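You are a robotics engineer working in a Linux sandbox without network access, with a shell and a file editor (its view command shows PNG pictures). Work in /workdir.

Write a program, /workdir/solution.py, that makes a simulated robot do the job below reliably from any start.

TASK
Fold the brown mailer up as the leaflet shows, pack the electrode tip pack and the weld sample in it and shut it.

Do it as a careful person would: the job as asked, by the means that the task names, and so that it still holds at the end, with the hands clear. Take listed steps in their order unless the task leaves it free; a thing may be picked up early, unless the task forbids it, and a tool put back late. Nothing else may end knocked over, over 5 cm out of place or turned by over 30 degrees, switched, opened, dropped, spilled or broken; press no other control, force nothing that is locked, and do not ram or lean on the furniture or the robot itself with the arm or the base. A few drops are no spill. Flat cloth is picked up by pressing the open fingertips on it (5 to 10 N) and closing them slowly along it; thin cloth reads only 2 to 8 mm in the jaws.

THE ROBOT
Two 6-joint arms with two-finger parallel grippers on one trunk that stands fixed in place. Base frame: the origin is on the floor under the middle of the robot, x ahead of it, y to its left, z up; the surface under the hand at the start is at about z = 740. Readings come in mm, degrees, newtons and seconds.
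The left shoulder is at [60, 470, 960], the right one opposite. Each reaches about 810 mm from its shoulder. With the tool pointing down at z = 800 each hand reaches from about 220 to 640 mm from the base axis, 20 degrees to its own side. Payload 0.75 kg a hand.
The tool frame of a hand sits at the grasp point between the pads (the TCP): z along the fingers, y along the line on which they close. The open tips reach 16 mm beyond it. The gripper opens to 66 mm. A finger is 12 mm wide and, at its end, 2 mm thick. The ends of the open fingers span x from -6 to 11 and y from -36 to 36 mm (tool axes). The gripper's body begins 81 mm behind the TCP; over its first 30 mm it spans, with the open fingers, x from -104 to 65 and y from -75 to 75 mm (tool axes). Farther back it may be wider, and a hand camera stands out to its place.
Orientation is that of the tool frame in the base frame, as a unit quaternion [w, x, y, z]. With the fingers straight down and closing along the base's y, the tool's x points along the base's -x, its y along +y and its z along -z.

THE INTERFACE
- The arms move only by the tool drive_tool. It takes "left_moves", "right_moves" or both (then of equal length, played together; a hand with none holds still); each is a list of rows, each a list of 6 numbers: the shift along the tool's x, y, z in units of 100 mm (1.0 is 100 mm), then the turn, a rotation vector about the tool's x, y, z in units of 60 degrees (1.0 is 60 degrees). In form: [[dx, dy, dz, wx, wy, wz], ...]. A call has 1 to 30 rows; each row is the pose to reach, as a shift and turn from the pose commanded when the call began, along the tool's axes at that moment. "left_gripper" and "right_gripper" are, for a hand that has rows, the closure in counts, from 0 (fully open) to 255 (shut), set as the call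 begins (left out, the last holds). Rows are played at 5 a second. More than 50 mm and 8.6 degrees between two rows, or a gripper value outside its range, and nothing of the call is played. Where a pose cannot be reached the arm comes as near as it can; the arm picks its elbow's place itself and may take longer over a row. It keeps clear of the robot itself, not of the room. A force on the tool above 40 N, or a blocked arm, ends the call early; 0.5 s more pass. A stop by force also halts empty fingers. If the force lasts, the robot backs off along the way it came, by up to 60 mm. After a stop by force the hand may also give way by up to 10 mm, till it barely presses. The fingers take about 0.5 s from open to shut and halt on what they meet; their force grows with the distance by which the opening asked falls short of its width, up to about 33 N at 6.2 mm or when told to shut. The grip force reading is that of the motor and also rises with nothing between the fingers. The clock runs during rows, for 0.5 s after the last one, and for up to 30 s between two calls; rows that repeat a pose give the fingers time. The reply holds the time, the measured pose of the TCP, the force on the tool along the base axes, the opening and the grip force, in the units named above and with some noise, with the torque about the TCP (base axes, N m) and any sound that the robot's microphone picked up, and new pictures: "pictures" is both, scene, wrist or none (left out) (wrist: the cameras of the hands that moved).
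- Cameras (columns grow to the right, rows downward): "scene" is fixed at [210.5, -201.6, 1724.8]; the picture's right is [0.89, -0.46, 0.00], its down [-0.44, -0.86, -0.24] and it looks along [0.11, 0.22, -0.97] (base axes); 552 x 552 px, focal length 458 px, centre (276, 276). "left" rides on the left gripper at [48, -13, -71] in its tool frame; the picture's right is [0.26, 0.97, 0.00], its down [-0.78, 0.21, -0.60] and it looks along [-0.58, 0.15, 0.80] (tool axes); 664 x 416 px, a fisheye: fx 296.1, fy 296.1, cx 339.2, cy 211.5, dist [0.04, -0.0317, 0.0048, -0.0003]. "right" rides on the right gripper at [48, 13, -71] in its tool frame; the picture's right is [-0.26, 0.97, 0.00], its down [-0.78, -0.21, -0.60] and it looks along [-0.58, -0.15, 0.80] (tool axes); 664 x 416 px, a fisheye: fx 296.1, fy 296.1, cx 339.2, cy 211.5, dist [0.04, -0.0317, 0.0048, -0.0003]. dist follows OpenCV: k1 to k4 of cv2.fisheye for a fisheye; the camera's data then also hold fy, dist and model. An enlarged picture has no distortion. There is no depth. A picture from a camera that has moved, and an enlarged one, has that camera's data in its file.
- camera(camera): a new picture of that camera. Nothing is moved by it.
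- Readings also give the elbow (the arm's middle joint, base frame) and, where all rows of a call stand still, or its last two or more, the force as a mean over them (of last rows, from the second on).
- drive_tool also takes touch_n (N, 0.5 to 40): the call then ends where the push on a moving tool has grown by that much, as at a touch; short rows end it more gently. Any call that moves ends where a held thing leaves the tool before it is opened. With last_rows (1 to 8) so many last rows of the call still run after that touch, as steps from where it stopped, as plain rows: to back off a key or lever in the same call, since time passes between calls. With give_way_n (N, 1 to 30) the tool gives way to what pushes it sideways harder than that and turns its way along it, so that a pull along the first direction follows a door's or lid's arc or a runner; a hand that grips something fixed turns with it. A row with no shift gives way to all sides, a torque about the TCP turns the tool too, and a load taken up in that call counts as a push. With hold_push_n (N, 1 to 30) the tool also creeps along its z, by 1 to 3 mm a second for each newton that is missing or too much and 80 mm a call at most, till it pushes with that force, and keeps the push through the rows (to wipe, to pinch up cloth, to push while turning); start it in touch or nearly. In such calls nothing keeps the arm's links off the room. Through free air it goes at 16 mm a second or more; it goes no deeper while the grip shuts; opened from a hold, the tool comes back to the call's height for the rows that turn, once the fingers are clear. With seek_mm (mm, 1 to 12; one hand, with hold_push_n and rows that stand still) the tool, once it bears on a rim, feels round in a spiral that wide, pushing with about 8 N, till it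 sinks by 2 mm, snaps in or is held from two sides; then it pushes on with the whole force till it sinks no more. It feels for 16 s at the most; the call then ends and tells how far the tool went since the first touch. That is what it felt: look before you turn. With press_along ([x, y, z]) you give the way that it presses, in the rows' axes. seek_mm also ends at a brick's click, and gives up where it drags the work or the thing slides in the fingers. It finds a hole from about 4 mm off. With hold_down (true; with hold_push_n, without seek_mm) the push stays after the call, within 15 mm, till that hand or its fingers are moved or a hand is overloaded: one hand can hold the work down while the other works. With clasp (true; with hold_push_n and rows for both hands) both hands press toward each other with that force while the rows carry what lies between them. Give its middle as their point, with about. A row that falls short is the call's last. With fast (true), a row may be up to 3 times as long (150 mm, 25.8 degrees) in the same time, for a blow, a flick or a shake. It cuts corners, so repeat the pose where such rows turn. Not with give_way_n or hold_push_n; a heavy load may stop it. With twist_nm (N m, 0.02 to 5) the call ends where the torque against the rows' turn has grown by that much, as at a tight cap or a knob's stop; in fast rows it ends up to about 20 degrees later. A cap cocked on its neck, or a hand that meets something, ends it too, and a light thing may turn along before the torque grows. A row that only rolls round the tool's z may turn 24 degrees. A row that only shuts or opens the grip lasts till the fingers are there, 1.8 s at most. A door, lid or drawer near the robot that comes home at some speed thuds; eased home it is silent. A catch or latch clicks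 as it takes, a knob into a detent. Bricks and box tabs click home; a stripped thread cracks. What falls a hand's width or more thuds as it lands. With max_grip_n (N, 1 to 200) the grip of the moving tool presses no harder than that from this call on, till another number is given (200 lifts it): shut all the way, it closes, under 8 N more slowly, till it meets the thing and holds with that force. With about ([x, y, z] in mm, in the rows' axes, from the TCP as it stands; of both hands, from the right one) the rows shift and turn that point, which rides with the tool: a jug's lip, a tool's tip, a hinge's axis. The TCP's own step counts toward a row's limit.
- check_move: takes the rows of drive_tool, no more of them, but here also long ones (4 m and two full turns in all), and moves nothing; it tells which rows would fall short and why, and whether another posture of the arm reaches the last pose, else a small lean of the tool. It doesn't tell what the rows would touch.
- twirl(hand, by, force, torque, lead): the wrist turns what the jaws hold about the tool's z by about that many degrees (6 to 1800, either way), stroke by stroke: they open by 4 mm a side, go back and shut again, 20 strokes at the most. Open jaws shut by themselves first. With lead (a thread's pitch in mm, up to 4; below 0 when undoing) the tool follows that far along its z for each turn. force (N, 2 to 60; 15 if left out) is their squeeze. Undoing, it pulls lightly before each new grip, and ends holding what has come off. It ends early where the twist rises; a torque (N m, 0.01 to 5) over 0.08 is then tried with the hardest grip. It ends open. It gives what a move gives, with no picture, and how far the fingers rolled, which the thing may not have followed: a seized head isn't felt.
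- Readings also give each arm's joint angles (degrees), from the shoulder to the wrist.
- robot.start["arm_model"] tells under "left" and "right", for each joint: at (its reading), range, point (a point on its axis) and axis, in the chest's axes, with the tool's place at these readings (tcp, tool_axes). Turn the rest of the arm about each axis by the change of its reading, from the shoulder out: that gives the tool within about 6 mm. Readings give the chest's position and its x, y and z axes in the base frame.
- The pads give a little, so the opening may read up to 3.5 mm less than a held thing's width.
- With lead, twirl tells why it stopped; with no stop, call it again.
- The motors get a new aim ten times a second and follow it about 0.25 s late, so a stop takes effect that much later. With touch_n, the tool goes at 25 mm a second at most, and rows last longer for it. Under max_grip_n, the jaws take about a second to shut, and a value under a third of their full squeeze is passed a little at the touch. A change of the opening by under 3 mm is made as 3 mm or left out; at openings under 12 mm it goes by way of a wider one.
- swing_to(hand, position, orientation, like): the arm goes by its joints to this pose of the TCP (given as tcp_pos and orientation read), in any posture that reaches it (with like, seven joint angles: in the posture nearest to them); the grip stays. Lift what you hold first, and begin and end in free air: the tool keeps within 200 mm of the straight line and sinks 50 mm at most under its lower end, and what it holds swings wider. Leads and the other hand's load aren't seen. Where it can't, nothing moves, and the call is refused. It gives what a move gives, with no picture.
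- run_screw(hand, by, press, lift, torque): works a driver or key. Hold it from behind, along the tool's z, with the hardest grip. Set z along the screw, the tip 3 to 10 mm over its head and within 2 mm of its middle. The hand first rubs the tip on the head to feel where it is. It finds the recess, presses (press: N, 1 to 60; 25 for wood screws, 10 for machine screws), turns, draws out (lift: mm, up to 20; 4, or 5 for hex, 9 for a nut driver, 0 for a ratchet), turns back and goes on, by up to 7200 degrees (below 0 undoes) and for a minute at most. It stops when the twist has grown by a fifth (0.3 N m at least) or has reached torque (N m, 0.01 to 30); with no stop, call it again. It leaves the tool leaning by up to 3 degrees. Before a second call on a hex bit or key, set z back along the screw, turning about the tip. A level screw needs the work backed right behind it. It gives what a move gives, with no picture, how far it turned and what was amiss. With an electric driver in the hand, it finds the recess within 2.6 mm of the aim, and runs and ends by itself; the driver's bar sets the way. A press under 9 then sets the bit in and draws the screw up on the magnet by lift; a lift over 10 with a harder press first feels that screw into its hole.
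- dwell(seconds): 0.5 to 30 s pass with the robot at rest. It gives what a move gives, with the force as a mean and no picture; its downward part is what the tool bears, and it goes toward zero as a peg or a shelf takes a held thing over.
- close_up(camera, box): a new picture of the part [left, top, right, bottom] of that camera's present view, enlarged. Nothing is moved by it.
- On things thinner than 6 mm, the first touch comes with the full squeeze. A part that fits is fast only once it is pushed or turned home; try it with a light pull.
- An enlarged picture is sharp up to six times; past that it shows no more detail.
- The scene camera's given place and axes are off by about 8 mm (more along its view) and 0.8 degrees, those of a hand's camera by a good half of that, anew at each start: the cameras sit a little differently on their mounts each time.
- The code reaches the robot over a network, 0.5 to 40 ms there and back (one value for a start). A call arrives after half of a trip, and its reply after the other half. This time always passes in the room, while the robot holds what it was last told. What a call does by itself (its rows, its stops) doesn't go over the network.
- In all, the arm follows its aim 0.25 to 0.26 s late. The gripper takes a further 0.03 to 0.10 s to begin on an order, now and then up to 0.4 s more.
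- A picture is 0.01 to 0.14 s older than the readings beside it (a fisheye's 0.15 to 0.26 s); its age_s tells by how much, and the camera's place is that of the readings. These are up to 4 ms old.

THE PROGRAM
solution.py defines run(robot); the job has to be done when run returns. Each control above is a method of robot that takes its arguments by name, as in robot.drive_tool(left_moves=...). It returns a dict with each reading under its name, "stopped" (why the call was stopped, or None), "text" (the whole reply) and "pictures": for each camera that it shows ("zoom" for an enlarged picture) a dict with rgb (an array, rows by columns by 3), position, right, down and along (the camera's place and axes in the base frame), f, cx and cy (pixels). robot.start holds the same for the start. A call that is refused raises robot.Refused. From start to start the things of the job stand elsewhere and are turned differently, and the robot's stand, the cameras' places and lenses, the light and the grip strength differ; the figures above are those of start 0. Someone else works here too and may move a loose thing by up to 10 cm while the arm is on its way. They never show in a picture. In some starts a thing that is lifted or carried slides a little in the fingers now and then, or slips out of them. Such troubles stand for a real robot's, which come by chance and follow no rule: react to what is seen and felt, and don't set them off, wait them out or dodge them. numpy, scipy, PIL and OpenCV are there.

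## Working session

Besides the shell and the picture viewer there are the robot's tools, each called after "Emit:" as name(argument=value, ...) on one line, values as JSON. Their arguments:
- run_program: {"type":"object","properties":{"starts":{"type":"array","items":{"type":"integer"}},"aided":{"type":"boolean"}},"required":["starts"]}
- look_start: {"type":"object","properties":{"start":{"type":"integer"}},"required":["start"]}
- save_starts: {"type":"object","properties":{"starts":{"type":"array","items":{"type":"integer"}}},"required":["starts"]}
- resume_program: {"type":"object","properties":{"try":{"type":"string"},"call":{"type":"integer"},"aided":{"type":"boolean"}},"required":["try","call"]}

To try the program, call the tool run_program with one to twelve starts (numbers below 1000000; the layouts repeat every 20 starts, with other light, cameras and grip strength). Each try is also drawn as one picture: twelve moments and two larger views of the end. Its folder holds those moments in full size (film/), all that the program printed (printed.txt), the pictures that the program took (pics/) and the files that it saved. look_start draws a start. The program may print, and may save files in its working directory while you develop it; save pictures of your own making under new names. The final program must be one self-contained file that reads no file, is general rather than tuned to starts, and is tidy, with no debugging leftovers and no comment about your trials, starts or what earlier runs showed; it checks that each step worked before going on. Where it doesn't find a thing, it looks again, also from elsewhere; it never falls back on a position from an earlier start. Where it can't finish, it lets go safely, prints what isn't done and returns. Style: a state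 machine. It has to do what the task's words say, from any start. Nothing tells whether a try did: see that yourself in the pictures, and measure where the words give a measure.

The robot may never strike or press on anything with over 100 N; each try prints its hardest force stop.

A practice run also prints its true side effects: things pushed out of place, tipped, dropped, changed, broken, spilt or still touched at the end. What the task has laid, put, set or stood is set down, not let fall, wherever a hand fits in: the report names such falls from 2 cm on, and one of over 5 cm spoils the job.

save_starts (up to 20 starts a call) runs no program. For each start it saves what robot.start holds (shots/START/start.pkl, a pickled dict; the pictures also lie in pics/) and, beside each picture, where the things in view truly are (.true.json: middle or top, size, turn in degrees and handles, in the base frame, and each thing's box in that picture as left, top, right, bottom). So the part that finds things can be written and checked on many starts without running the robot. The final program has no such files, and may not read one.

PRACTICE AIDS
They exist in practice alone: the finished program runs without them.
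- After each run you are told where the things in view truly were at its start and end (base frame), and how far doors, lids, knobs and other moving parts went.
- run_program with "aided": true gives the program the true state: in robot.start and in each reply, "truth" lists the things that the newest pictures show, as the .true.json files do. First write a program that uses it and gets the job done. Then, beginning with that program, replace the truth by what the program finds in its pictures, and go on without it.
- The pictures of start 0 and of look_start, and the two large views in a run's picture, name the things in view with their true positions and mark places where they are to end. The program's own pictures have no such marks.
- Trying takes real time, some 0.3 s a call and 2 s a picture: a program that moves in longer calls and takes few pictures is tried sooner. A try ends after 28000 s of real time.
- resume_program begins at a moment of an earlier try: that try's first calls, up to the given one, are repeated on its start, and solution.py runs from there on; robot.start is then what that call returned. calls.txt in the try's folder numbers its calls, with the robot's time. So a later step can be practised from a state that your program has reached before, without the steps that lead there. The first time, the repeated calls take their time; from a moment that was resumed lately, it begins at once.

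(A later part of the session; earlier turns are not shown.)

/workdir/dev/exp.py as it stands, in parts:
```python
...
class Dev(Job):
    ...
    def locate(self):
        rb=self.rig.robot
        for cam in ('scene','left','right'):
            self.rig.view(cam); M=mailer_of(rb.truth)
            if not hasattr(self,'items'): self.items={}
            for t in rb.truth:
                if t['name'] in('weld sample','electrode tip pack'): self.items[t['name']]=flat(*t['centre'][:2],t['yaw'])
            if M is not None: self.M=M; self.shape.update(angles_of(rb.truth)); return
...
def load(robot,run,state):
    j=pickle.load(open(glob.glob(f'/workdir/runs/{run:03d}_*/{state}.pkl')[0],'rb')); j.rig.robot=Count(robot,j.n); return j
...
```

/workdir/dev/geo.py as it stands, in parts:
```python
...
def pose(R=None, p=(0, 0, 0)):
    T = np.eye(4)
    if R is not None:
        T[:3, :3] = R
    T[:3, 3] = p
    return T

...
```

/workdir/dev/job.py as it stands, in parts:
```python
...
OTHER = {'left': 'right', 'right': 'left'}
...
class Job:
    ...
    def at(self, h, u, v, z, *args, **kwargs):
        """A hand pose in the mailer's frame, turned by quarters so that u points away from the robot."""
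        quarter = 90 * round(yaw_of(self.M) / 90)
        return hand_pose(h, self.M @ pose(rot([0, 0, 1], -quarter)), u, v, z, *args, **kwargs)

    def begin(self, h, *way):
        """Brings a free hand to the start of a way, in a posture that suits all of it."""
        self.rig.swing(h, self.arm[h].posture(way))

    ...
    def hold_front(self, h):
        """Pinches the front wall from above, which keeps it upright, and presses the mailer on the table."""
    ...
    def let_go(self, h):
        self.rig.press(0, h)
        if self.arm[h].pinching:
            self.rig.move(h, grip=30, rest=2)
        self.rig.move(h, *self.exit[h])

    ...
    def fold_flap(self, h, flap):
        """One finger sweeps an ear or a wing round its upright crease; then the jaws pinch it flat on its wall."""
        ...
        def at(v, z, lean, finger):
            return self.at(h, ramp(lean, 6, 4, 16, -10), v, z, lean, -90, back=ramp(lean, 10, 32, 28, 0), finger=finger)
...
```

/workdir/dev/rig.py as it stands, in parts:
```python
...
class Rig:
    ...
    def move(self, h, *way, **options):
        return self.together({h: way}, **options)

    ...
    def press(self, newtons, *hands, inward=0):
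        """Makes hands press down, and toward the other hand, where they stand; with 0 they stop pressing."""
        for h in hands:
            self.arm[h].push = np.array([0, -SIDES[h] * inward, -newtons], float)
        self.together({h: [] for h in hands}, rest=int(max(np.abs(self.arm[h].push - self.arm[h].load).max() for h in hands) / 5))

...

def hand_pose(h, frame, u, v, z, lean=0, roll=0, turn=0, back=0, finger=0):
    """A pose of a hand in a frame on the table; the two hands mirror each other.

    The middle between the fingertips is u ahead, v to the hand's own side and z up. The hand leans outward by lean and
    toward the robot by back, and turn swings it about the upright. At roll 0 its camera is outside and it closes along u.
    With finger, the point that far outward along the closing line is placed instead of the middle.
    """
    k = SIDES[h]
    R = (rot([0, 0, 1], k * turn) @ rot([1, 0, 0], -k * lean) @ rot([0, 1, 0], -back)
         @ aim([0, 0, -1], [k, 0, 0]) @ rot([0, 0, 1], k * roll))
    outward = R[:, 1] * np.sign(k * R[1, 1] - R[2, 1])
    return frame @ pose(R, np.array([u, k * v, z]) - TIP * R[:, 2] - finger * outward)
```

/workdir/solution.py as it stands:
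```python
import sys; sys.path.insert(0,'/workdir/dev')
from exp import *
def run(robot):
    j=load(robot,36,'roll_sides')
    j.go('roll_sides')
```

```bash
cd /workdir; cat dev/job.py dev/exp.py dev/dry.py
```

```text
from rig import *

# ---------------------------------------------------------------- the job

BENCH = pose(None, [0, 0, TABLE])
OTHER = {'left': 'right', 'right': 'left'}
WORK_X = 380.0
LID_CREASE = (47.5, 59.3)
LID = 89.6
CORNERS = np.array([(x, y, 0) for *_, outline in PANELS.values() for x, y in outline])
SPOTS = np.array([(x, y, 0) for x in (-180, -115, -55, 0, 55, 115, 180) for y in (-25, 0, 25)]
                 + [(x, y, 0) for x in (-50, 0, 50) for y in (-72, 75, 125, 170, 215)])


def yaw_of(T):
    return np.degrees(np.arctan2(T[1, 0], T[0, 0]))


def wrap(angle, period=360):
    return (angle + period / 2) % period - period / 2


def flat(x, y, yaw, z=TABLE):
    return pose(rot([0, 0, 1], yaw), [x, y, z])


def raised(T, by):
    return pose(None, [0, 0, by]) @ T


def polar(v, z, r, angle, behind=0.0):
    """The point at r from a crease (v, z) on a flap that is folded by angle from pointing outward, and behind its middle plane."""
    a = np.radians(angle)
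    return v + r * np.cos(a) + behind * np.sin(a), z + r * np.sin(a) - behind * np.cos(a)


def ramp(x, *knots):
    return float(np.interp(x, knots[0::2], knots[1::2]))


class Job:
    def __init__(self, robot):
        self.rig = Rig(robot)
        self.arm = self.rig.arm
        self.M = None
        self.shape = {}

    # ------------------------------------------------------------ moves

    def at(self, h, u, v, z, *args, **kwargs):
        """A hand pose in the mailer's frame, turned by quarters so that u points away from the robot."""
        quarter = 90 * round(yaw_of(self.M) / 90)
        return hand_pose(h, self.M @ pose(rot([0, 0, 1], -quarter)), u, v, z, *args, **kwargs)

    def begin(self, h, *way):
        """Brings a free hand to the start of a way, in a posture that suits all of it."""
        self.rig.swing(h, self.arm[h].posture(way))

    def hold_flat(self, h, u, v, lean=35, turn=0, grip=25, near=False):
        """Presses two fingertips on a panel that lies on the table."""
        at = lambda out, z: self.at(h, u, v + out, z, lean, turn=turn)
        self.exit[h] = [at(0, 12), at(0, 20) @ pose(None, [0, 0, -130])]
        if near:
            self.rig.press(0, h)
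            self.rig.move(h, raised(self.arm[h].goal, 18), step=8)
        else:
            self.begin(h, at(50, 120), at(0, 6), at(-75, 6) if turn == 0 else at(0, 60))
        self.rig.move(h, at(0, 60 if turn else 24), at(0, 18), grip=grip)
        self.rig.move(h, at(0, 6), step=4)
        self.rig.press(14, h, inward=3)

    def hold_front(self, h):
        """Pinches the front wall from above, which keeps it upright, and presses the mailer on the table."""
        at = lambda v, z: self.at(h, -46.5, v, z, 35)
        self.exit[h] = [at(40, 75), at(110, 130)]
        self.begin(h, at(110, 130), at(36, 40))
        self.rig.move(h, at(40, 75), grip=40)
        self.rig.move(h, at(36, 40), step=12)
        self.rig.move(h, grip=0, rest=4)
        self.rig.press(8, h)

    def let_go(self, h):
        self.rig.press(0, h)
        if self.arm[h].pinching:
            self.rig.move(h, grip=30, rest=2)
        self.rig.move(h, *self.exit[h])

    def lag(self, h):
        """How far outward and upward of their goal the fingertips have come to rest."""
        arm = self.arm[h]
        _, y, z = apply(arm.T, [0, 0, TIP]) - apply(arm.goal, [0, 0, TIP])
        return SIDES[h] * y, z

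    def lift_edge(self, h, u, edge, crease, angle):
        """Raises a panel off the table: a fingertip bears on its cut edge and takes it round the crease."""
        at = lambda v, z: self.at(h, u, v, z, 8, -90, finger=23)
        reach = edge - crease
        self.begin(h, at(edge + 8, 110), at(edge - 10, 0), at(crease + 30, 45), at(edge + 30, 110))
        self.rig.move(h, at(edge + 8, 10), grip=46)
        self.rig.move(h, at(edge + 8, -3), step=3)
        floor = self.lag(h)[1] - 3
        self.rig.move(h, at(edge + 6, floor - 1), at(edge - 6, floor - 1), step=3, rest=1)
        crease += self.lag(h)[0] - 6
        self.rig.move(h, *(at(*polar(crease, floor - 1, reach - 6, a)) for a in (2, 4, 6)), step=3)
        self.rig.move(h, *(at(*polar(crease, floor - 1, reach - 6, a)) for a in range(8, angle + 1, 4)), step=6)
        self.rig.move(h, at(*polar(crease, 0, reach + 14, angle)), at(edge + 30, 110), step=14)

    def slide(self, goal):
        """Slides the flat blank toward a goal under both hands, as far as they reach in one stroke."""
        path = [self.M, *between(self.M, goal, count(self.M, goal, 12, 5))]
        farthest = lambda T: apply(T, CORNERS)[:, 0].max()
        room = max(farthest(self.M), 585)
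        path = [pose(None, [min(room - farthest(T), 0), 0, 0]) @ T for T in path]
        tracks = np.array([apply(T, SPOTS) for T in path]) - [0, 0, TABLE]
        for n in range(len(path), 1, -1):
            x, y = tracks[:n, :, 0], tracks[:n, :, 1]
            strain = {h: (np.maximum(np.hypot(x - 60, y - 470 * k) - 520, 0) + 4 * np.maximum(310 - x, x - 480).clip(0)).max(0)
                      for h, k in SIDES.items()}
            apart = (y[:, :, None] - y[:, None, :]).min(0)
            cost = strain['left'][:, None] + strain['right'] + np.abs(apart - 170)
            cost[(apart < 100) | (strain['left'][:, None] > 150) | (strain['right'] > 150)] = np.inf
            if np.isfinite(cost.min()):
                break
        else:
            raise Trouble('the hands do not reach the blank')
        spots = dict(zip(SIDES, np.unravel_index(cost.argmin(), cost.shape)))
        ways = {h: [hand_pose(h, BENCH, p[0], SIDES[h] * p[1], 6, 40) for p in tracks[:n, i]] for h, i in spots.items()}
        for h, way in ways.items():
            self.begin(h, raised(way[0], 90), *way)
        self.rig.together({h: [raised(way[0], 12)] for h, way in ways.items()}, grip=0)
        self.rig.together({h: way[:1] for h, way in ways.items()}, step=4)
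        self.rig.press(7, *SIDES)
        self.rig.together({h: way[1:] for h, way in ways.items()}, rest=2)
        self.rig.press(0, *SIDES)
        self.rig.together({h: [raised(way[-1], 90)] for h, way in ways.items()})
        self.M = path[n - 1]

    def rest_hand(self, h):
        self.begin(h, hand_pose(h, BENCH, 350, 330, 150, roll=-90))

    def grasp_way(self, h, item, roll):
        return hand_pose('left', item, 0, 0, 3, roll=roll)

    def park(self, h, name):
        item = self.items[name]
        goal = flat(400, SIDES[h] * 385, 90)
        goal = flat(*goal[:2, 3], yaw_of(item) + wrap(90 - yaw_of(item), 180))
        for roll in (90, -90):
            grasp = hand_pose('left', np.eye(4), 0, 0, 4, roll=roll)
            A, B = item @ grasp, goal @ grasp
            try:
                self.begin(h, raised(A, 100), A, B, raised(B, 100))
                break
            except Trouble:
                pass
        self.rig.move(h, raised(A, 25), grip=OPEN)
        self.rig.move(h, A, step=8)
        self.rig.move(h, grip=0, max_grip_n=20, rest=5)
        self.rig.move(h, raised(A, 10), raised(B, 10), B, step=14)
        self.rig.move(h, grip=OPEN, max_grip_n=200, rest=2)
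        self.rig.move(h, raised(B, 100))

    # ------------------------------------------------------------ states

    def clear(self):
        self.exit = {}
        self.locate()
        self.park('left', 'weld sample')
        self.park('right', 'electrode tip pack')
        return 'turn_sideways'

    def turn_sideways(self):
        self.locate()
        self.lid_hand = 'left' if abs(wrap(yaw_of(self.M))) <= 95 else 'right'
        k = SIDES[self.lid_hand]
        goal = flat(WORK_X - 20, -60 * k, 90 - 90 * k)
        for _ in range(5):
            self.slide(goal)
            self.locate()
            if np.all(np.array(gap(self.M, goal)) < [18, 7]):
                return 'break_back'
        raise Trouble('the blank does not follow the hands')

    def break_back(self):
        h = OTHER[self.lid_hand]
        self.locate()
        self.hold_flat(OTHER[h], 28, 64)
        self.locate()
        self.lift_edge(h, 28, 104.3, -46.5, 36)
        return 'raise_front'

    def raise_front(self):
        h = OTHER[self.lid_hand]
        at = lambda v, z, finger: self.at(h, 28, v, z, 52, -90, finger=finger)
        arc = lambda a, r: at(*polar(46.5, CARD / 2, r, a, 3), 20)
        self.begin(h, at(150, 110, 33), at(96, 4, 33), arc(90, 40), arc(155, 40))
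        self.rig.move(h, at(125, 25, 33), at(112, 4, 33), grip=OPEN)
        self.rig.move(h, at(92, 4, 33), step=8)
        tilt = [at(*polar(-46.5, 4, 136, a), 33) for a in range(0, 31, 6)]
        self.rig.move(h, *tilt[1:], *tilt[-2:0:-1], at(94, 4, 33), step=15)
        self.hold_flat(OTHER[h], 28, -8, near=True)
        self.rig.move(h, arc(10, 47), grip=40, step=6)
        self.rig.move(h, *(arc(a, ramp(a, 10, 47, 45, 42)) for a in range(15, 96, 10)), *(arc(a, 44) for a in (75, 55, 35)), step=9)
        self.hold_flat(OTHER[h], 28, 30, near=True)
        self.rig.move(h, *(arc(a, 42) for a in range(48, 149, 10)), step=9, rest=3)
        self.rig.call('dwell', seconds=10)
        self.check('over')
        self.rig.move(h, *(arc(a, 42) for a in range(145, 60, -10)), at(130, 110, 20), step=14)
        self.let_go(OTHER[h])
        return 'raise_back'

    def raise_back(self):
        h = self.lid_hand
        self.locate()
        self.hold_flat(OTHER[h], 139, 18, lean=51, turn=-14, grip=0)
        self.locate()
        at = lambda v, z, lean=50: self.at(h, ramp(v, 110, 55, 170, 32), v, z, lean)
        radius = lambda a: ramp(a, 5, 184, 15, 178, 20, 168, 25, 142, 30, 110, 35, 95, 45, 88, 130, 85, 150, 72)
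        lean = lambda a: ramp(a, 5, 50, 10, 58, 20, 76, 25, 82, 30, 79, 45, 68, 90, 55, 160, 35)
        arc = lambda a: at(*polar(46.5, CARD / 2, radius(a), a, 6), lean(a))
        over = [arc(a) for a in range(5, 161, 5)]
        self.begin(h, at(290, 110), at(255, 10), *over)
        self.rig.move(h, at(255, 10), grip=0)
        self.rig.move(h, *over, step=12, rest=3)
        self.rig.call('dwell', seconds=15)
        self.check('over')
        self.rig.move(h, *over[:9:-2], at(200, 150), step=14)
        self.let_go(OTHER[h])
        return 'turn_front'

    def turn_front(self):
        h = OTHER[self.lid_hand]
        self.locate()
        goal = flat(WORK_X, 0, -90)
        grasp = hand_pose(h, pose(rot([0, 0, 1], 90)), -46.5, 35, 36)
        way = [T @ grasp for T in (self.M, *between(self.M, goal, 8))]
        self.begin(h, raised(way[0], 90), *way, raised(way[-1], 90))
        self.rig.move(h, raised(way[0], 35), grip=44)
        self.rig.move(h, way[0], step=12)
        self.rig.move(h, grip=0, rest=4)
        self.rig.move(h, *way[1:], step=12, turn=4, rest=2)
        self.rig.move(h, grip=36, rest=2)
        self.rig.move(h, raised(way[-1], 90))
        self.M = goal
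        self.rest_hand(h)
        return 'fold_ears'

    def fold_flap(self, h, flap):
        """One finger sweeps an ear or a wing round its upright crease; then the jaws pinch it flat on its wall."""
        s, crease, lean, z = {'fear': (1, 79.9, 50, 24), 'bear': (-1, 79.9, 64, 35), 'wing': (-1, 72, 66, 88)}[flap]
        at = lambda v, across, up=0: self.at(h, s * (across - 22), v, z + up, lean)
        sweep = [at(*polar(crease, -46.5, 29, e, 5)) for e in range(-45, 121, 15)] + [at(crease - 20, -23.5)]
        self.begin(h, at(190, -72, 70), *sweep, at(150, -20, 70))
        self.rig.move(h, at(140, -72, 5), grip=44)
        self.rig.move(h, *sweep, step=9)
        self.rig.move(h, grip=0, rest=8)
        self.rig.move(h, grip=50, rest=2)
        self.rig.move(h, at(125, -20), at(190, -20, 70), step=14)
        self.shape[flap + h[0].upper()] = 95

    def fold_ears(self):
        for h in SIDES:
            self.locate()
            self.hold_front(OTHER[h])
            self.locate()
            for ear in ('fear', 'bear'):
                self.fold_flap(h, ear)
            self.let_go(OTHER[h])
        return 'roll_sides'

    def raise_side(self, h):
        """The holding hand lifts the mailer's front so that a finger gets under the side flap and bends it up."""
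        low = lambda v, z: self.at(h, -25, v, z, 52, -90, finger=33)
        arc = lambda a: low(*polar(83.2, CARD / 2, ramp(a, 5, 96, 45, 78), a, 3))
        self.begin(h, low(270, 110), low(180, 4), arc(45), arc(90), arc(35), low(230, 70))
        self.rig.move(h, low(240, 25), low(222, 4), grip=OPEN)
        held = self.arm[OTHER[h]].goal
        self.rig.press(0, OTHER[h])
        self.rig.move(OTHER[h], raised(held, 25), step=8, rest=1)
        self.rig.move(h, low(182, 4), step=8)
        self.rig.move(OTHER[h], held, step=8)
        self.rig.press(8, OTHER[h])
        self.rig.move(h, *(arc(a) for a in range(10, 91, 10)), step=9, rest=4)
        self.rig.move(h, *(arc(a) for a in range(80, 29, -10)), low(240, 70), step=14)

    def roll_side(self, h):
        """One finger rolls the inner wall over the ears while the other backs the outer wall; then the jaws press the tab home."""
        def at(v, z, lean, finger):
            return self.at(h, ramp(lean, 6, 4, 16, -10), v, z, lean, -90, back=ramp(lean, 10, 32, 28, 0), finger=finger)
        upper = lambda v, z, lean: at(v, z, lean, -23)
        lower = lambda z, lean, opening: at(86.5, z, lean, opening / 2)
        over = [upper(*polar(83.2, CARD / 2, 97, a, 3), 55) for a in (34, 45, 60, 75, 90)]
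        over += [upper(60, 87, 50), lower(43, 36, 46), lower(39, 28, 46), lower(34, 16, 46), lower(30, 6, 46)]
        self.begin(h, upper(225, 100, 55), *over, lower(5, -2, 10), lower(130, 10, 10))
        self.rig.move(h, upper(200, 75, 55), grip=46)
        self.rig.move(h, *over[:6], step=9)
        self.rig.move(h, *over[6:], step=7, turn=4)
        self.rig.heard.clear()
        for z, lean, opening in ((25, 2, 39), (22, -2, 26)):
            self.rig.squeeze(h, lower(z, lean, opening), opening, step=4, rest=1)
        for force in (10, 7, 13):
            self.rig.squeeze(h, lower(22, -2, 8), 0, rest=4, max_grip_n=200)
            self.check('shut')
            self.rig.squeeze(h, lower(22, 0, 9), 16, rest=1)
            self.rig.squeeze(h, lower(42, 0, 9), 16, step=7, rest=1)
            self.rig.squeeze(h, lower(42, 0, 9), 0, rest=6, max_grip_n=force)
            self.rig.squeeze(h, lower(12, 0, 9), 0, step=3, rest=1)
            self.check('home')
            if any('click' in sound for sound in self.rig.heard):
                break
            self.rig.squeeze(h, lower(24, -2, 9), 18, rest=2, max_grip_n=200)
        self.rig.squeeze(h, lower(26, 0, 9), 26, rest=2, max_grip_n=200)
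        self.rig.move(h, lower(80, 2, 9), lower(130, 10, 9))

    def roll_sides(self):
        for h in ('right', 'left'):
            self.locate()
            self.hold_front(OTHER[h])
            self.locate()
            self.raise_side(h)
            self.roll_side(h)
            self.rest_hand(h)
            self.let_go(OTHER[h])
            self.shape.update({n + h[0].upper(): 90 for n in ('outer', 'top', 'inner')})
        return 'fold_wings'

    def fold_wings(self):
        for h in SIDES:
            self.locate()
            self.hold_front(OTHER[h])
            self.locate()
            self.fold_flap(h, 'wing')
            self.check('wing')
            if h == 'left':
                self.let_go(OTHER[h])
        return 'fold_tuck'

    def fold_tuck(self):
        """Pinches the tuck flap from above and takes it backward: that folds it, and bends the lid out of the hands' way."""
        h = 'right'
        def at(lid, tuck, r=22):
            corner = polar(*LID_CREASE, LID, 90 + lid)
            u, z = polar(*corner, r, 90 + lid + tuck)
            return self.at(h, u, 25, z, back=lid + tuck)
        bend = [at(-a, ramp(a, 0, 0, 40, 40, 80, 100)) for a in range(0, 81, 10)]
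        self.begin(h, at(0, 0, 120), *bend, at(-45, 57, 110))
        self.rig.move(h, at(0, 0, 65), grip=50)
        self.rig.move(h, bend[0], step=12)
        self.rig.move(h, grip=0, rest=4)
        self.rig.move(h, *bend[1:], step=9, rest=10)
        self.check('back')
        self.rig.move(h, at(-60, 75), at(-45, 57), step=9)
        self.rig.move(h, grip=44, rest=2)
        self.rig.move(h, at(-45, 57, 110))
        self.shape.update(lid=-43, tuck=55)
        self.rest_hand(h)
        self.let_go(OTHER[h])
        return 'pack'
"""Development harness: checkpoints, truth, contact sheets."""
from job import *
import pickle,os,glob,cv2
np.set_printoptions(precision=1,suppress=True,linewidth=200)
class Count:
    def __init__(s,robot,n): s._r=robot; s.n=n; s.start=robot.start; s.Refused=robot.Refused; s.truth=None; s.t=0
    def __getattr__(s,k):
        f=getattr(s._r,k)
        def g(**a):
            s.n+=1; r=f(**a); s.truth=r.get('truth') or s.truth; s.t=r.get('time',s.t); s.reply=r
            odd=[l for l in r['text'].split('\n') if l.strip() and not l.startswith(('time','left_','right_','chest','truth','picture','stopped','left j','right j'))]
            if odd and k not in('camera','close_up'): print('  ?',s.n,*[l[:150] for l in odd[:3]])
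            return r
        return g
PICS=[]
def sheet():
    rows=[[]]
    for im in PICS[-15:]:
        if sum(i.shape[1] for i in rows[-1])+im.shape[1]>1750: rows.append([])
        rows[-1].append(im)
    rows=[np.hstack(r) for r in rows]; W=max(r.shape[1] for r in rows)
    cv2.imwrite('/workdir/view/a.png',np.vstack([np.pad(r,((0,0),(0,W-r.shape[1]),(0,0))) for r in rows]))
SHORT={'front wall':'front','back wall':'back','tuck flap':'tuck','lid':'lid'}
for s,t in (('left','L'),('right','R')):
    for a,b in (('front ear','fear'),('back ear','bear'),('lid wing','wing'),('outer wall','outer'),('wall top','top'),('inner wall','inner')): SHORT[f'{s} {a}']=b+t
def angles_of(tr): return {SHORT[t['name'][13:]]:t['now'] for t in tr or [] if 'now' in t}
def mailer_of(tr):
    m=[t for t in tr or [] if t['name']=='brown mailer']
    if not m: return None
    m=m[0]; c=np.array(m['centre']); yaw=m['yaw']; num=den=0; A=angles_of(tr)
    for t in tr:
        n=SHORT.get(t['name'][13:])
        if n and abs(m['tilt'])<1:
            F=panel_frames(A)
            if n[:-1] in('outer','top','inner') and all(abs(A.get(p+n[-1],99))<60 for p in ('outer',)) or n in('lid','tuck') and abs(A.get('back',99))<20:
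                a={'L':180,'R':0}.get(n[-1],90); v=(np.array(t['centre'])-c)[:2]; w=v@v
                num+=w*wrap(np.degrees(np.arctan2(v[1],v[0]))-a-yaw); den+=w
    return flat(c[0],c[1],yaw+(np.clip(num/den,-.5,.5) if den else 0))
class Dev(Job):
    SEE=(); DIG=0
    def snap(self,tag,cam='scene',size=190,at=(0,10,50)):
        rb=self.rig.robot
        if cam=='scene':
            v=View(rb.start['pictures']['scene']) if not hasattr(self,'scene') else self.scene
            p=apply(self.M,at); u=v.project(p); r=size*v.f[0]/np.linalg.norm(p-v.T[:3,3]); H,W=v.rgb.shape[:2]
            u=np.clip(u,r,[W-r,H-r]); v=self.rig.view('scene',[u[0]-r,u[1]-r,u[0]+r,u[1]+r])
        else: v=self.rig.view(cam)
        A=angles_of(rb.truth); m=[t for t in rb.truth or [] if t['name']=='brown mailer']
        print(f'[{rb.n} {rb.t:.0f}s] {tag}',*(f"{t['centre']} {t['yaw']:.0f} t{t['tilt']}" for t in m),*(f'{n}={a:.{self.DIG}f}' for n,a in sorted(A.items()) if abs(a)>1.5 and (not self.SEE or n.startswith(self.SEE))))
        im=(255*(v.rgb[...,::-1]/255.)**.75).astype(np.uint8); im=cv2.resize(im,(int(im.shape[1]*350/im.shape[0]),350),interpolation=cv2.INTER_AREA)
        cv2.putText(im,tag,(5,18),0,.6,(0,255,255),2); PICS.append(im); sheet()
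    def check(self,tag,**k): self.snap(tag,**k)
    def locate(self):
        rb=self.rig.robot
        for cam in ('scene','left','right'):
            self.rig.view(cam); M=mailer_of(rb.truth)
            if not hasattr(self,'items'): self.items={}
            for t in rb.truth:
                if t['name'] in('weld sample','electrode tip pack'): self.items[t['name']]=flat(*t['centre'][:2],t['yaw'])
            if M is not None: self.M=M; self.shape.update(angles_of(rb.truth)); return
    def save(self,state):
        rb=self.rig.robot; self.rig.robot=None; self.state=state; self.n=rb.n
        pickle.dump(self,open(f'{state}.pkl','wb')); self.rig.robot=rb; print('SAVED',state,'call',rb.n)
    def go(self,state,stop=None):
        while state!=stop and state and hasattr(self,state):
            new=getattr(self,state)(); self.snap('after '+state); state=new; self.save(state)
def load(robot,run,state):
    j=pickle.load(open(glob.glob(f'/workdir/runs/{run:03d}_*/{state}.pkl')[0],'rb')); j.rig.robot=Count(robot,j.n); return j
def fresh(robot,n=0,start=None):
    j=Dev(Count(robot,n))
    if start is not None: j.scene=View(pickle.load(open(f'/workdir/shots/{start}/start.pkl','rb'))['pictures']['scene'])
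    return j
def trace(j,*hands,pics=None):
    """Prints tip place in the work frame and force after every move."""
    op=Rig.play
    def play(self,goals,**k):
        try: return op(self,goals,**k)
        finally:
            F=inv(j.M@pose(rot([0,0,1],-90*round(yaw_of(j.M)/90)))); out=[]
            for h in hands:
                a=self.arm[h]; p=apply(F@a.T,[0,0,TIP]); out.append(f"{h[0]} {p.round().astype(int)} e{(p-apply(F@a.goal,[0,0,TIP])).round().astype(int)} F{a.force.round().astype(int)} o{a.opening:.0f}")
            print(self.robot.n,*out)
            if pics and self.robot.n>=pics[0] and any(h in goals for h in pics[1]):
                for c in pics[2]: j.snap(str(self.robot.n),*c)
    Rig.play=play
"""Runs solution.py against ideal arms without physics and reports reach and clearances: python3 dry.py [start]"""
import sys,pickle,runpy,os,json,inspect
sys.path.insert(0,'/workdir/dev')
from exp import *
import exp
from scipy.spatial import cKDTree
n=int(sys.argv[1]) if len(sys.argv)>1 else 1
def box(x,y,d,s=9):
    g=[np.linspace(a,b,max(2,int(abs(b-a)/s)+1)) for a,b in (x,y,d)]; P=np.stack(np.meshgrid(*g,indexing='ij'),-1)
    m=np.ones(P.shape[:3],bool); m[1:-1,1:-1,1:-1]=0; return P[m]
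def hand(h,op):
    k=SIDES[h]; F=[]
    for d in range(0,90,6):
        for x in np.linspace(ramp(d,0,-6,50,-24,66,-30,75,-22),ramp(d,0,6,50,21,66,30,75,16),5):
            for y in (ramp(d,0,0,68,6.5),ramp(d,0,2.5,50,23,70,26)): F+=[(x,op/2+y,d),(x,-op/2-y,d)]
    d4=np.array([(-118+a*.9+b*.42,y,137+a*.42-b*.9) for a in np.linspace(0,45,6) for b in np.linspace(0,28,4) for y in np.linspace(-24,24,5)])
    parts={'finger':np.array(F),'rail':np.r_[box((-24,16),(-76,76),(89,116)),box((16,28),(-76,76),(106,116))],'cam':np.r_[box((44,62),(-13*k-10,-13*k+10),(87,111)),box((16,44),(-13*k-4,-13*k+4),(98,106))],
           'd405':np.r_[d4,box((-70,-39),(-12,12),(128,150))],'wrist':np.r_[box((-39,8),(-18,18),(116,150)),box((-42,25),(-32,32),(150,235),14)]}
    return {n:np.c_[P[:,:2],TIP-P[:,2]] for n,P in parts.items()}
def panel_points():
    out={}
    for n,(_,_,_,poly) in PANELS.items():
        c=np.array(poly,'f4'); lo,hi=c.min(0),c.max(0)
        G=[(x,y) for x in np.linspace(lo[0],hi[0],int((hi[0]-lo[0])/3)+2) for y in np.linspace(lo[1],hi[1],int((hi[1]-lo[1])/3)+2) if cv2.pointPolygonTest(c,(float(x),float(y)),True)>-.5]
        out[n]=cKDTree(np.c_[G,np.full(len(G),CARD/2)])
    return out
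PP=panel_points()
class Mock:
    class Refused(Exception): pass
    def __init__(s):
        s.start=pickle.load(open(f'/workdir/shots/{n}/start.pkl','rb')); s.start['truth']=json.load(open(f'/workdir/shots/{n}/pics/000_scene.true.json'))['things']
        s.t=0; s.op={h:66 for h in SIDES}; s.want={}; s.goals={}; s.both=False
    def rep(s):
        r=dict(s.start); r['pictures']=dict(r['pictures'],zoom=r['pictures']['scene']); r['time']=s.t; r['text']='heard: click'
        for h in SIDES:
            a=J.arm[h]; q=s.want.get(h,a.q); T=a.kin.fk(q)
            r[h+'_tcp_pos']=T[:3,3].tolist(); r[h+'_orientation']=Rot.from_matrix(T[:3,:3]).as_quat(scalar_first=True).tolist(); r[h+'_joint angles']=np.insert(q,2,0).tolist(); r[h+'_opening']=s.op[h]
        return r
    def drive_tool(s,**k):
        s.both='left_moves' in k and 'right_moves' in k
        for h in SIDES:
            if h+'_moves' in k:
                Ts=[np.eye(4)]+[pose(from_rotvec(np.array(r[3:])*60),np.array(r[:3])*100) for r in k[h+'_moves']]
                for A,B in zip(Ts,Ts[1:]):
                    d,a=gap(A,B)
                    if d>50 or a>8.6: print('! ROW TOO LONG',where(),h,d,a)
                n_=len(Ts)
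                if h+'_gripper' in k: s.op[h]=66*(1-k[h+'_gripper']/255)
                clearance(h,s.goals[h],s.op[h])
        s.t+=n_*.2+.3
        return s.rep()
    def swing_to(s,hand,like,**k):
        a=J.arm[hand]; q=np.array(like)[Kin.USED]+a.sag; s.t+=1+np.abs(q-a.q).max()/60
        clearance(hand,list(np.linspace(a.q,q,int(np.abs(q-a.q).max()/6)+2)),s.op[hand],'~'); s.want[hand]=q; return s.rep()
    def camera(s,**k): return s.rep()
    close_up=camera
    def dwell(s,seconds): s.t+=seconds; return s.rep()
def where():
    st=[f.function+str(f.frame.f_locals.get('flap','')) for f in inspect.stack(0) if f.filename.endswith(('job.py','solution.py')) and f.function not in('<lambda>','run','begin')]
    return '/'.join(st[::-1][:2])
LOG={}
def clearance(h,goals,op,mark=''):
    a=J.arm[h]; w=where()+' '+h[0]; L=LOG.setdefault(w,{}); o=OTHER[h]
    other=cKDTree(np.vstack(list(hand(o,m.op[o]).values())))
    FR={n:inv(J.M@T) for n,T in panel_frames(J.shape).items() if abs(T[2,2])<.98} if J.M is not None else {}
    def note(k,d,lim):
        if d<lim: L[mark+k]=min(L.get(mark+k,99),d)
    for i,q in enumerate(goals):
        To=inv(J.arm[o].kin.fk(m.goals[o][i]+J.arm[o].offset) if m.both and not mark else J.arm[o].goal)
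        T=a.kin.fk(q+a.offset); note('J5',abs(q[4]),16 if not mark else -1)
        for p,P in hand(h,op).items():
            P=apply(T,P)
            if p!='finger' or mark: note(p+'-table',P[:,2].min()-740,25 if mark else 18)
            note(p+'-plate',np.linalg.norm(np.c_[np.maximum(P[:,0]-185,0),np.maximum(P[:,2]-825,0)],axis=1).min(),30)
            note(p+'-easel',(600+.45*(P[:,2]-740)-P[:,0]).min(),15); note('hands',other.query(apply(To,P),distance_upper_bound=50)[0].min(),40)
            for nm,F in FR.items():
                if p!='finger' or mark or nm[:4] in('wing','lid','tuck'): note(p+'-'+nm,PP[nm].query(apply(F,P),distance_upper_bound=20)[0].min(),12)
m=Mock(); J=None
oc=Arm.commands
def cm(self,qs): m.want[self.side]=qs[-1]; m.goals[self.side]=qs; return oc(self,qs)
Arm.commands=cm
AFTER={'turn_sideways':{},'break_back':{'back':14},'raise_front':{'front':85},'raise_back':{'back':82},'turn_front':{'back':88,'front':88},'fold_ears':{n:90 for n in ('fearL','fearR','bearL','bearR')}}
exec(open('/workdir/dev/after.py').read())
og=Dev.go
def go(self,state,stop=None):
    global J; J=self
    for h in SIDES: m.op[h]=self.arm[h].opening
    while state!=stop and state and hasattr(self,state):
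        t=m.t; new=getattr(self,state)(); self.shape.update(AFTER.get(state,{})); print(f'! {state} {m.t-t:.0f}s'); state=new
Dev.go=go
ol=Dev.locate
def loc(self):
    if self.M is None: ol(self)
Dev.locate=loc; Dev.snap=lambda *a,**k:None; Dev.save=lambda *a:None
oi=Rig.call
def call(self,name,**k):
    global J
    if J is None:
        J=[f.frame.f_locals['self'] for f in inspect.stack(0) if isinstance(f.frame.f_locals.get('self'),Job)][0]
    return oi(self,name,**k)
Rig.call=call
os.makedirs('/tmp/dry',exist_ok=True); os.chdir('/tmp/dry')
import io,contextlib
buf=io.StringIO()
try:
    with contextlib.redirect_stdout(buf): runpy.run_path('/workdir/solution.py')['run'](m)
finally:
    print(' '.join(l for l in buf.getvalue().split('\n') if l.startswith('!')))
    for w,L in LOG.items():
        if L: print(w+':',*(f'{k}={d:.0f}' for k,d in L.items()))
```

```bash
cd /workdir; python3 - <<'E'
import re
s=open('dev/rig.py').read()
s=s.replace("def hand_pose(h, frame, u, v, z, lean=0, roll=0, turn=0, back=0, finger=0):","def hand_pose(h, frame, u, v, z, lean=0, roll=0, turn=0, back=0, pitch=0, finger=0):")
s=s.replace("""    toward the robot by back, and turn swings it about the upright. At roll 0 its camera is outside and it closes along u.
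""","""    toward the robot by back; pitch then tips all of it toward the robot and turn swings it about the upright.
    At roll 0 its camera is outside and it closes along u.
""")
s=s.replace("R = (rot([0, 0, 1], k * turn) @ rot([1, 0, 0], -k * lean)","R = (rot([0, 0, 1], k * turn) @ rot([0, 1, 0], -pitch) @ rot([1, 0, 0], -k * lean)")
open('dev/rig.py','w').write(s)
s=open('dev/job.py').read()
old=s[s.index("    def hold_front(self, h):"):s.index("    def let_go(self, h):")]
new='''    def hold_front(self, h, v=36, z=40, lean=35):
        """Pinches the front wall from above, which keeps it upright, and presses the mailer on the table."""
        grasp = self.at(h, -46.5, v, z, lean)
        self.exit[h] = [backed(grasp, 40), backed(grasp, 115)]
        self.begin(h, self.exit[h][1], grasp)
        self.rig.move(h, self.exit[h][0], grip=40)
        self.rig.move(h, grasp, step=12)
        self.rig.move(h, grip=0, rest=4)
        self.rig.press(8, h)

'''
s=s.replace(old,new)
s=s.replace('''def polar(v, z''','''def backed(T, by):
    return T @ pose(None, [0, 0, -by])


def polar(v, z''')
s=s.replace("""            self.hold_front(OTHER[h])
            self.locate()
            self.fold_flap(h, 'wing')""","""            self.hold_front(OTHER[h], 44, 45, 38)
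            self.locate()
            self.fold_flap(h, 'wing')""")
s=s.replace("return self.at(h, u, 25, z, back=lid + tuck)","return self.at(h, u, 30 + 0.5 * (r - 22), z, 28, pitch=lid + tuck)")
s=s.replace("self.begin(h, at(0, 0, 120), *bend, at(-45, 57, 110))","self.begin(h, at(0, 0, 100), *bend, at(-45, 57, 100))").replace("self.rig.move(h, at(-45, 57, 110))","self.rig.move(h, at(-45, 57, 100))")
open('dev/job.py','w').write(s)
E
python3 dev/dry.py 1
```

```text
! roll_sides 107s ! fold_wings 45s ! fold_tuck 21s
roll_sides/roll_side r: hands=23
roll_sides/rest_hand r: ~hands=35
roll_sides/roll_side l: hands=23
roll_sides/rest_hand l: ~hands=35
fold_wings/fold_flapwing l: finger-wingL=0 finger-lid=1 rail-wingL=12
fold_wings/hold_front l: rail-wingL=11
fold_wings/fold_flapwing r: finger-wingR=0 finger-lid=1 rail-wingR=12
fold_tuck r: finger-tuck=0 rail-tuck=1 rail-lid=8 rail-wingR=11 wrist-tuck=5 finger-lid=5
```

Emit:
resume_program(try="036_start1", call=181, aided=true)

```text
start 1: the program ran to its end; ended at 489 s after 119 calls; force stops 0; side effects: none; picture: runs/041_start1/film.png
truly, at the start (base frame, mm): brown mailer middle [335.0, -42.0, 741.0], turned -93.0 degrees; electrode tip pack middle [312.0, -290.0, 748.0], turned -22.0 degrees; brown mailer inside top [339.0, -42.0, 743.0], turned -93.0 degrees; weld sample middle [484.0, 195.0, 748.0], turned 118.0 degrees; brown mailer right back ear middle [404.0, -145.0, 741.0], turned to 0.0 degrees (shut 90.0, open 0.0); brown mailer right inner wall middle [327.0, -218.0, 741.0], turned to -0.0 degrees (shut 90.0, open 0.0); brown mailer right wall top middle [328.0, -187.0, 741.0], turned to -0.0 degrees (shut 90.0, open 0.0); brown mailer right lid wing middle [480.0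, -142.0, 741.0], turned to 0.0 degrees (shut 90.0, open 0.0); brown mailer right outer wall middle [330.0, -154.0, 741.0], turned to -0.0 degrees (shut 90.0, open 0.0); brown mailer back wall middle [411.0, -45.0, 741.0], turned to -0.0 degrees (shut 90.0, open 0.0); brown mailer lid middle [484.0, -49.0, 741.0], turned to -0.0 degrees (shut 90.0, open 0.0); brown mailer right front ear middle [257.0, -138.0, 741.0], turned to -0.0 degrees (shut 90.0, open 0.0); brown mailer tuck flap middle [554.0, -52.0, 741.0], turned to -0.0 degrees (shut 90.0, open 0.0); brown mailer left front ear middle [266.0, 61.0, 741.0], turned to -0.0 degrees (shut 90.0, open 0.0); brown mailer left outer wall middle [340.0, 71.0, 741.0], turned to -0.0 degrees (shut 90.0, open 0.0); brown mailer left wall top middle [342.0, 103.0, 741.0], turned to -0.0 degrees (shut 90.0, open 0.0)
truly, at the end (base frame, mm): brown mailer middle [399.0, 8.0, 741.0], turned -87.0 degrees; electrode tip pack middle [402.0, -347.0, 748.0], turned -90.0 degrees; brown mailer inside top [403.0, 8.0, 743.0], turned -87.0 degrees; weld sample middle [399.0, 348.0, 748.0], turned 90.0 degrees; brown mailer left wall top middle [394.0, 88.0, 800.0], turned to 82.4 degrees (shut 90.0, open 0.0); brown mailer left lid wing middle [454.0, 81.0, 847.0], turned to 94.9 degrees (shut 90.0, open 0.0); brown mailer left outer wall middle [394.0, 91.0, 771.0], turned to 89.5 degrees (shut 90.0, open 0.0); brown mailer left inner wall middle [395.0, 84.0, 772.0], turned to 96.8 degrees (shut 90.0, open 0.0); brown mailer left back ear middle [421.0, 89.0, 769.0], turned to 89.4 degrees (shut 90.0, open 0.0); brown mailer front wall middle [352.0, 5.0, 770.0], turned to 89.4 degrees (shut 90.0, open 0.0); brown mailer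 lid middle [475.0, 12.0, 834.0], turned to -38.5 degrees (shut 90.0, open 0.0); brown mailer tuck flap middle [498.0, 14.0, 894.0], turned to 50.7 degrees (shut 90.0, open 0.0); brown mailer back wall middle [446.0, 11.0, 771.0], turned to 89.3 degrees (shut 90.0, open 0.0); brown mailer right lid wing middle [462.0, -59.0, 847.0], turned to 94.2 degrees (shut 90.0, open 0.0); brown mailer right wall top middle [404.0, -72.0, 800.0], turned to 83.8 degrees (shut 90.0, open 0.0); brown mailer right inner wall middle [403.0, -68.0, 772.0], turned to 95.4 degrees (shut 90.0, open 0.0)
truly, parts that move: brown mailer right back ear turns from 90 (shut) to 0 (open) degrees: 0 at the start, -19.2 to 172 on the way, 89.4 at the end; brown mailer right inner wall turns from 90 (shut) to 0 (open) degrees: -0 at the start, -0 to 110.6 on the way, 95.4 at the end; brown mailer right wall top turns from 90 (shut) to 0 (open) degrees: -0 at the start, -0 to 88.6 on the way, 83.8 at the end; brown mailer right lid wing turns from 90 (shut) to 0 (open) degrees: 0 at the start, 0 to 172 on the way, 94.2 at the end; brown mailer right outer wall turns from 90 (shut) to 0 (open) degrees: -0 at the start, -0.1 to 90.6 on the way, 89.5 at the end; brown mailer back wall turns from 90 (shut) to 0 (open) degrees: -0 at the start, -0 to 144.8 on the way, 89.3 at the end; brown mailer lid turns from 90 (shut) to 0 (open) degrees: -0 at the start, -72.2 to 5.3 on the way, -38.5 at the end; brown mailer right front ear turns from 90 (shut) to 0 (open) degrees: -0 at the start, -14.3 to 172 on the way, 89.4 at the end
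[206 346s] shut [391.0, 10.0, 742.0] -87 t0 back=82 bearL=95 bearR=89 fearL=94 fearR=90 front=88 innerR=111 outerR=90 topR=70
  ? 210 heard: click
[211 353s] home [393.0, 11.0, 742.0] -87 t0 back=88 bearL=95 bearR=90 fearL=94 fearR=90 front=89 innerR=95 outerR=90 topR=86
[242 404s] shut [396.0, 0.0, 742.0] -88 t0 bearL=90 bearR=89 fearL=90 fearR=89 front=89 innerL=109 innerR=95 outerL=90 outerR=90 topL=71 topR=84
  ? 246 heard: click
[247 412s] home [396.0, 0.0, 742.0] -87 t0 bearL=90 bearR=89 fearL=90 fearR=89 front=90 innerL=98 innerR=95 outerL=90 outerR=90 topL=83 topR=84
[254 421s] after roll_sides [398.0, 6.0, 741.0] -87 t0 back=89 bearR=89 fearR=89 front=90 innerL=97 innerR=95 outerR=90 topL=82 topR=84
SAVED fold_wings call 254
[268 442s] wing [397.0, 2.0, 742.0] -86 t0 back=91 bearR=89 fearL=89 fearR=89 front=90 innerL=97 innerR=95 outerR=90 topL=82 topR=84
[285 467s] wing [399.0, 13.0, 742.0] -86 t0 back=90 bearL=89 fearL=89 fearR=89 front=90 innerL=97 innerR=95 outerL=90 topL=82 topR=84 wingL=95
[286 467s] after fold_wings [399.0, 13.0, 742.0] -86 t0 back=90 bearL=89 fearL=89 fearR=89 front=90 innerL=97 innerR=95 outerL=90 topL=82 topR=84 wingL=95
SAVED fold_tuck call 286
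[292 478s] back [400.0, 13.0, 741.0] -87 t0 back=88 bearL=89 bearR=89 fearL=89 front=89 innerL=97 lid=-72 outerL=90 topL=82 tuck=95 wingL=95 wingR=94
[300 489s] after fold_tuck [399.0, 8.0, 741.0] -87 t0 back=89 bearL=89 fearL=89 front=89 innerL=97 lid=-38 outerL=90 topL=82 topR=84 tuck=51 wingL=95 wingR=94
SAVED pack call 300
```

View /workdir/view/a.png

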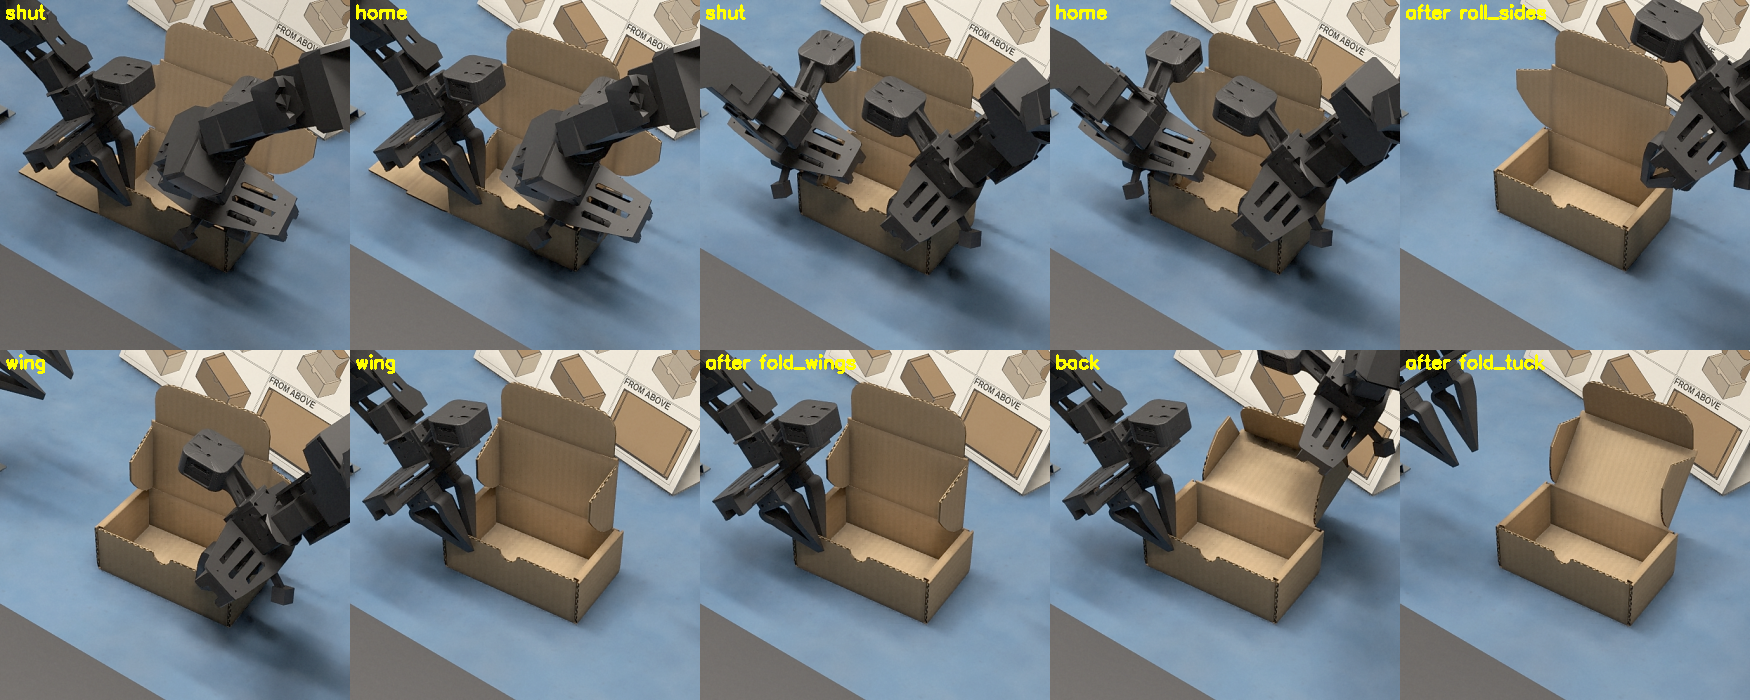

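```bash
cd /workdir; ls runs/041_start1 runs/041_start1/pics | head -20; sed -n 1,16p runs/041_start1/calls.txt | cut -c1-260; python3 - <<'E'
import json
for t in json.load(open('/workdir/shots/1/pics/000_scene.true.json'))['things']:
    if 'mailer ' not in t['name']: print(t)
E
```

```text
runs/041_start1:
calls.txt
film
film.png
fold_tuck.pkl
fold_wings.pkl
pack.pkl
pics
printed.txt
solution.py

runs/041_start1/pics:
220_zoom.json
220_zoom.png
221_scene.json
221_scene.png
227_scene.json
227_scene.png
246_zoom.json
246_zoom.png
1 2.0 s swing_to
2 3.6 s swing_to
3 3.6 s camera
4 5.4 s swing_to
5 6.7 s drive_tool
6 8.1 s drive_tool
7 9.8 s drive_tool
8 13.4 s drive_tool
9 14.5 s drive_tool
10 16.1 s drive_tool
11 18.9 s swing_to
12 20.2 s drive_tool
13 21.6 s drive_tool
14 23.3 s drive_tool
15 27.1 s drive_tool
16 28.2 s drive_tool
{'name': 'brown mailer', 'centre': [335.0, -42.0, 741.0], 'size': [166.0, 93.0, 3.0], 'yaw': -93.0, 'tilt': 0, 'foot_top_z': [740.0, 743.0], 'box': [231, 316, 369, 411]}
{'name': 'electrode tip pack', 'centre': [312.0, -290.0, 748.0], 'size': [90.0, 50.0, 16.0], 'yaw': -22.0, 'tilt': 0, 'foot_top_z': [740.0, 756.0], 'box': [416, 424, 504, 495]}
{'name': 'weld sample', 'centre': [484.0, 195.0, 748.0], 'size': [100.0, 48.0, 16.0], 'yaw': 118.0, 'tilt': 0, 'foot_top_z': [740.0, 756.0], 'box': [202, 234, 267, 260]}
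```

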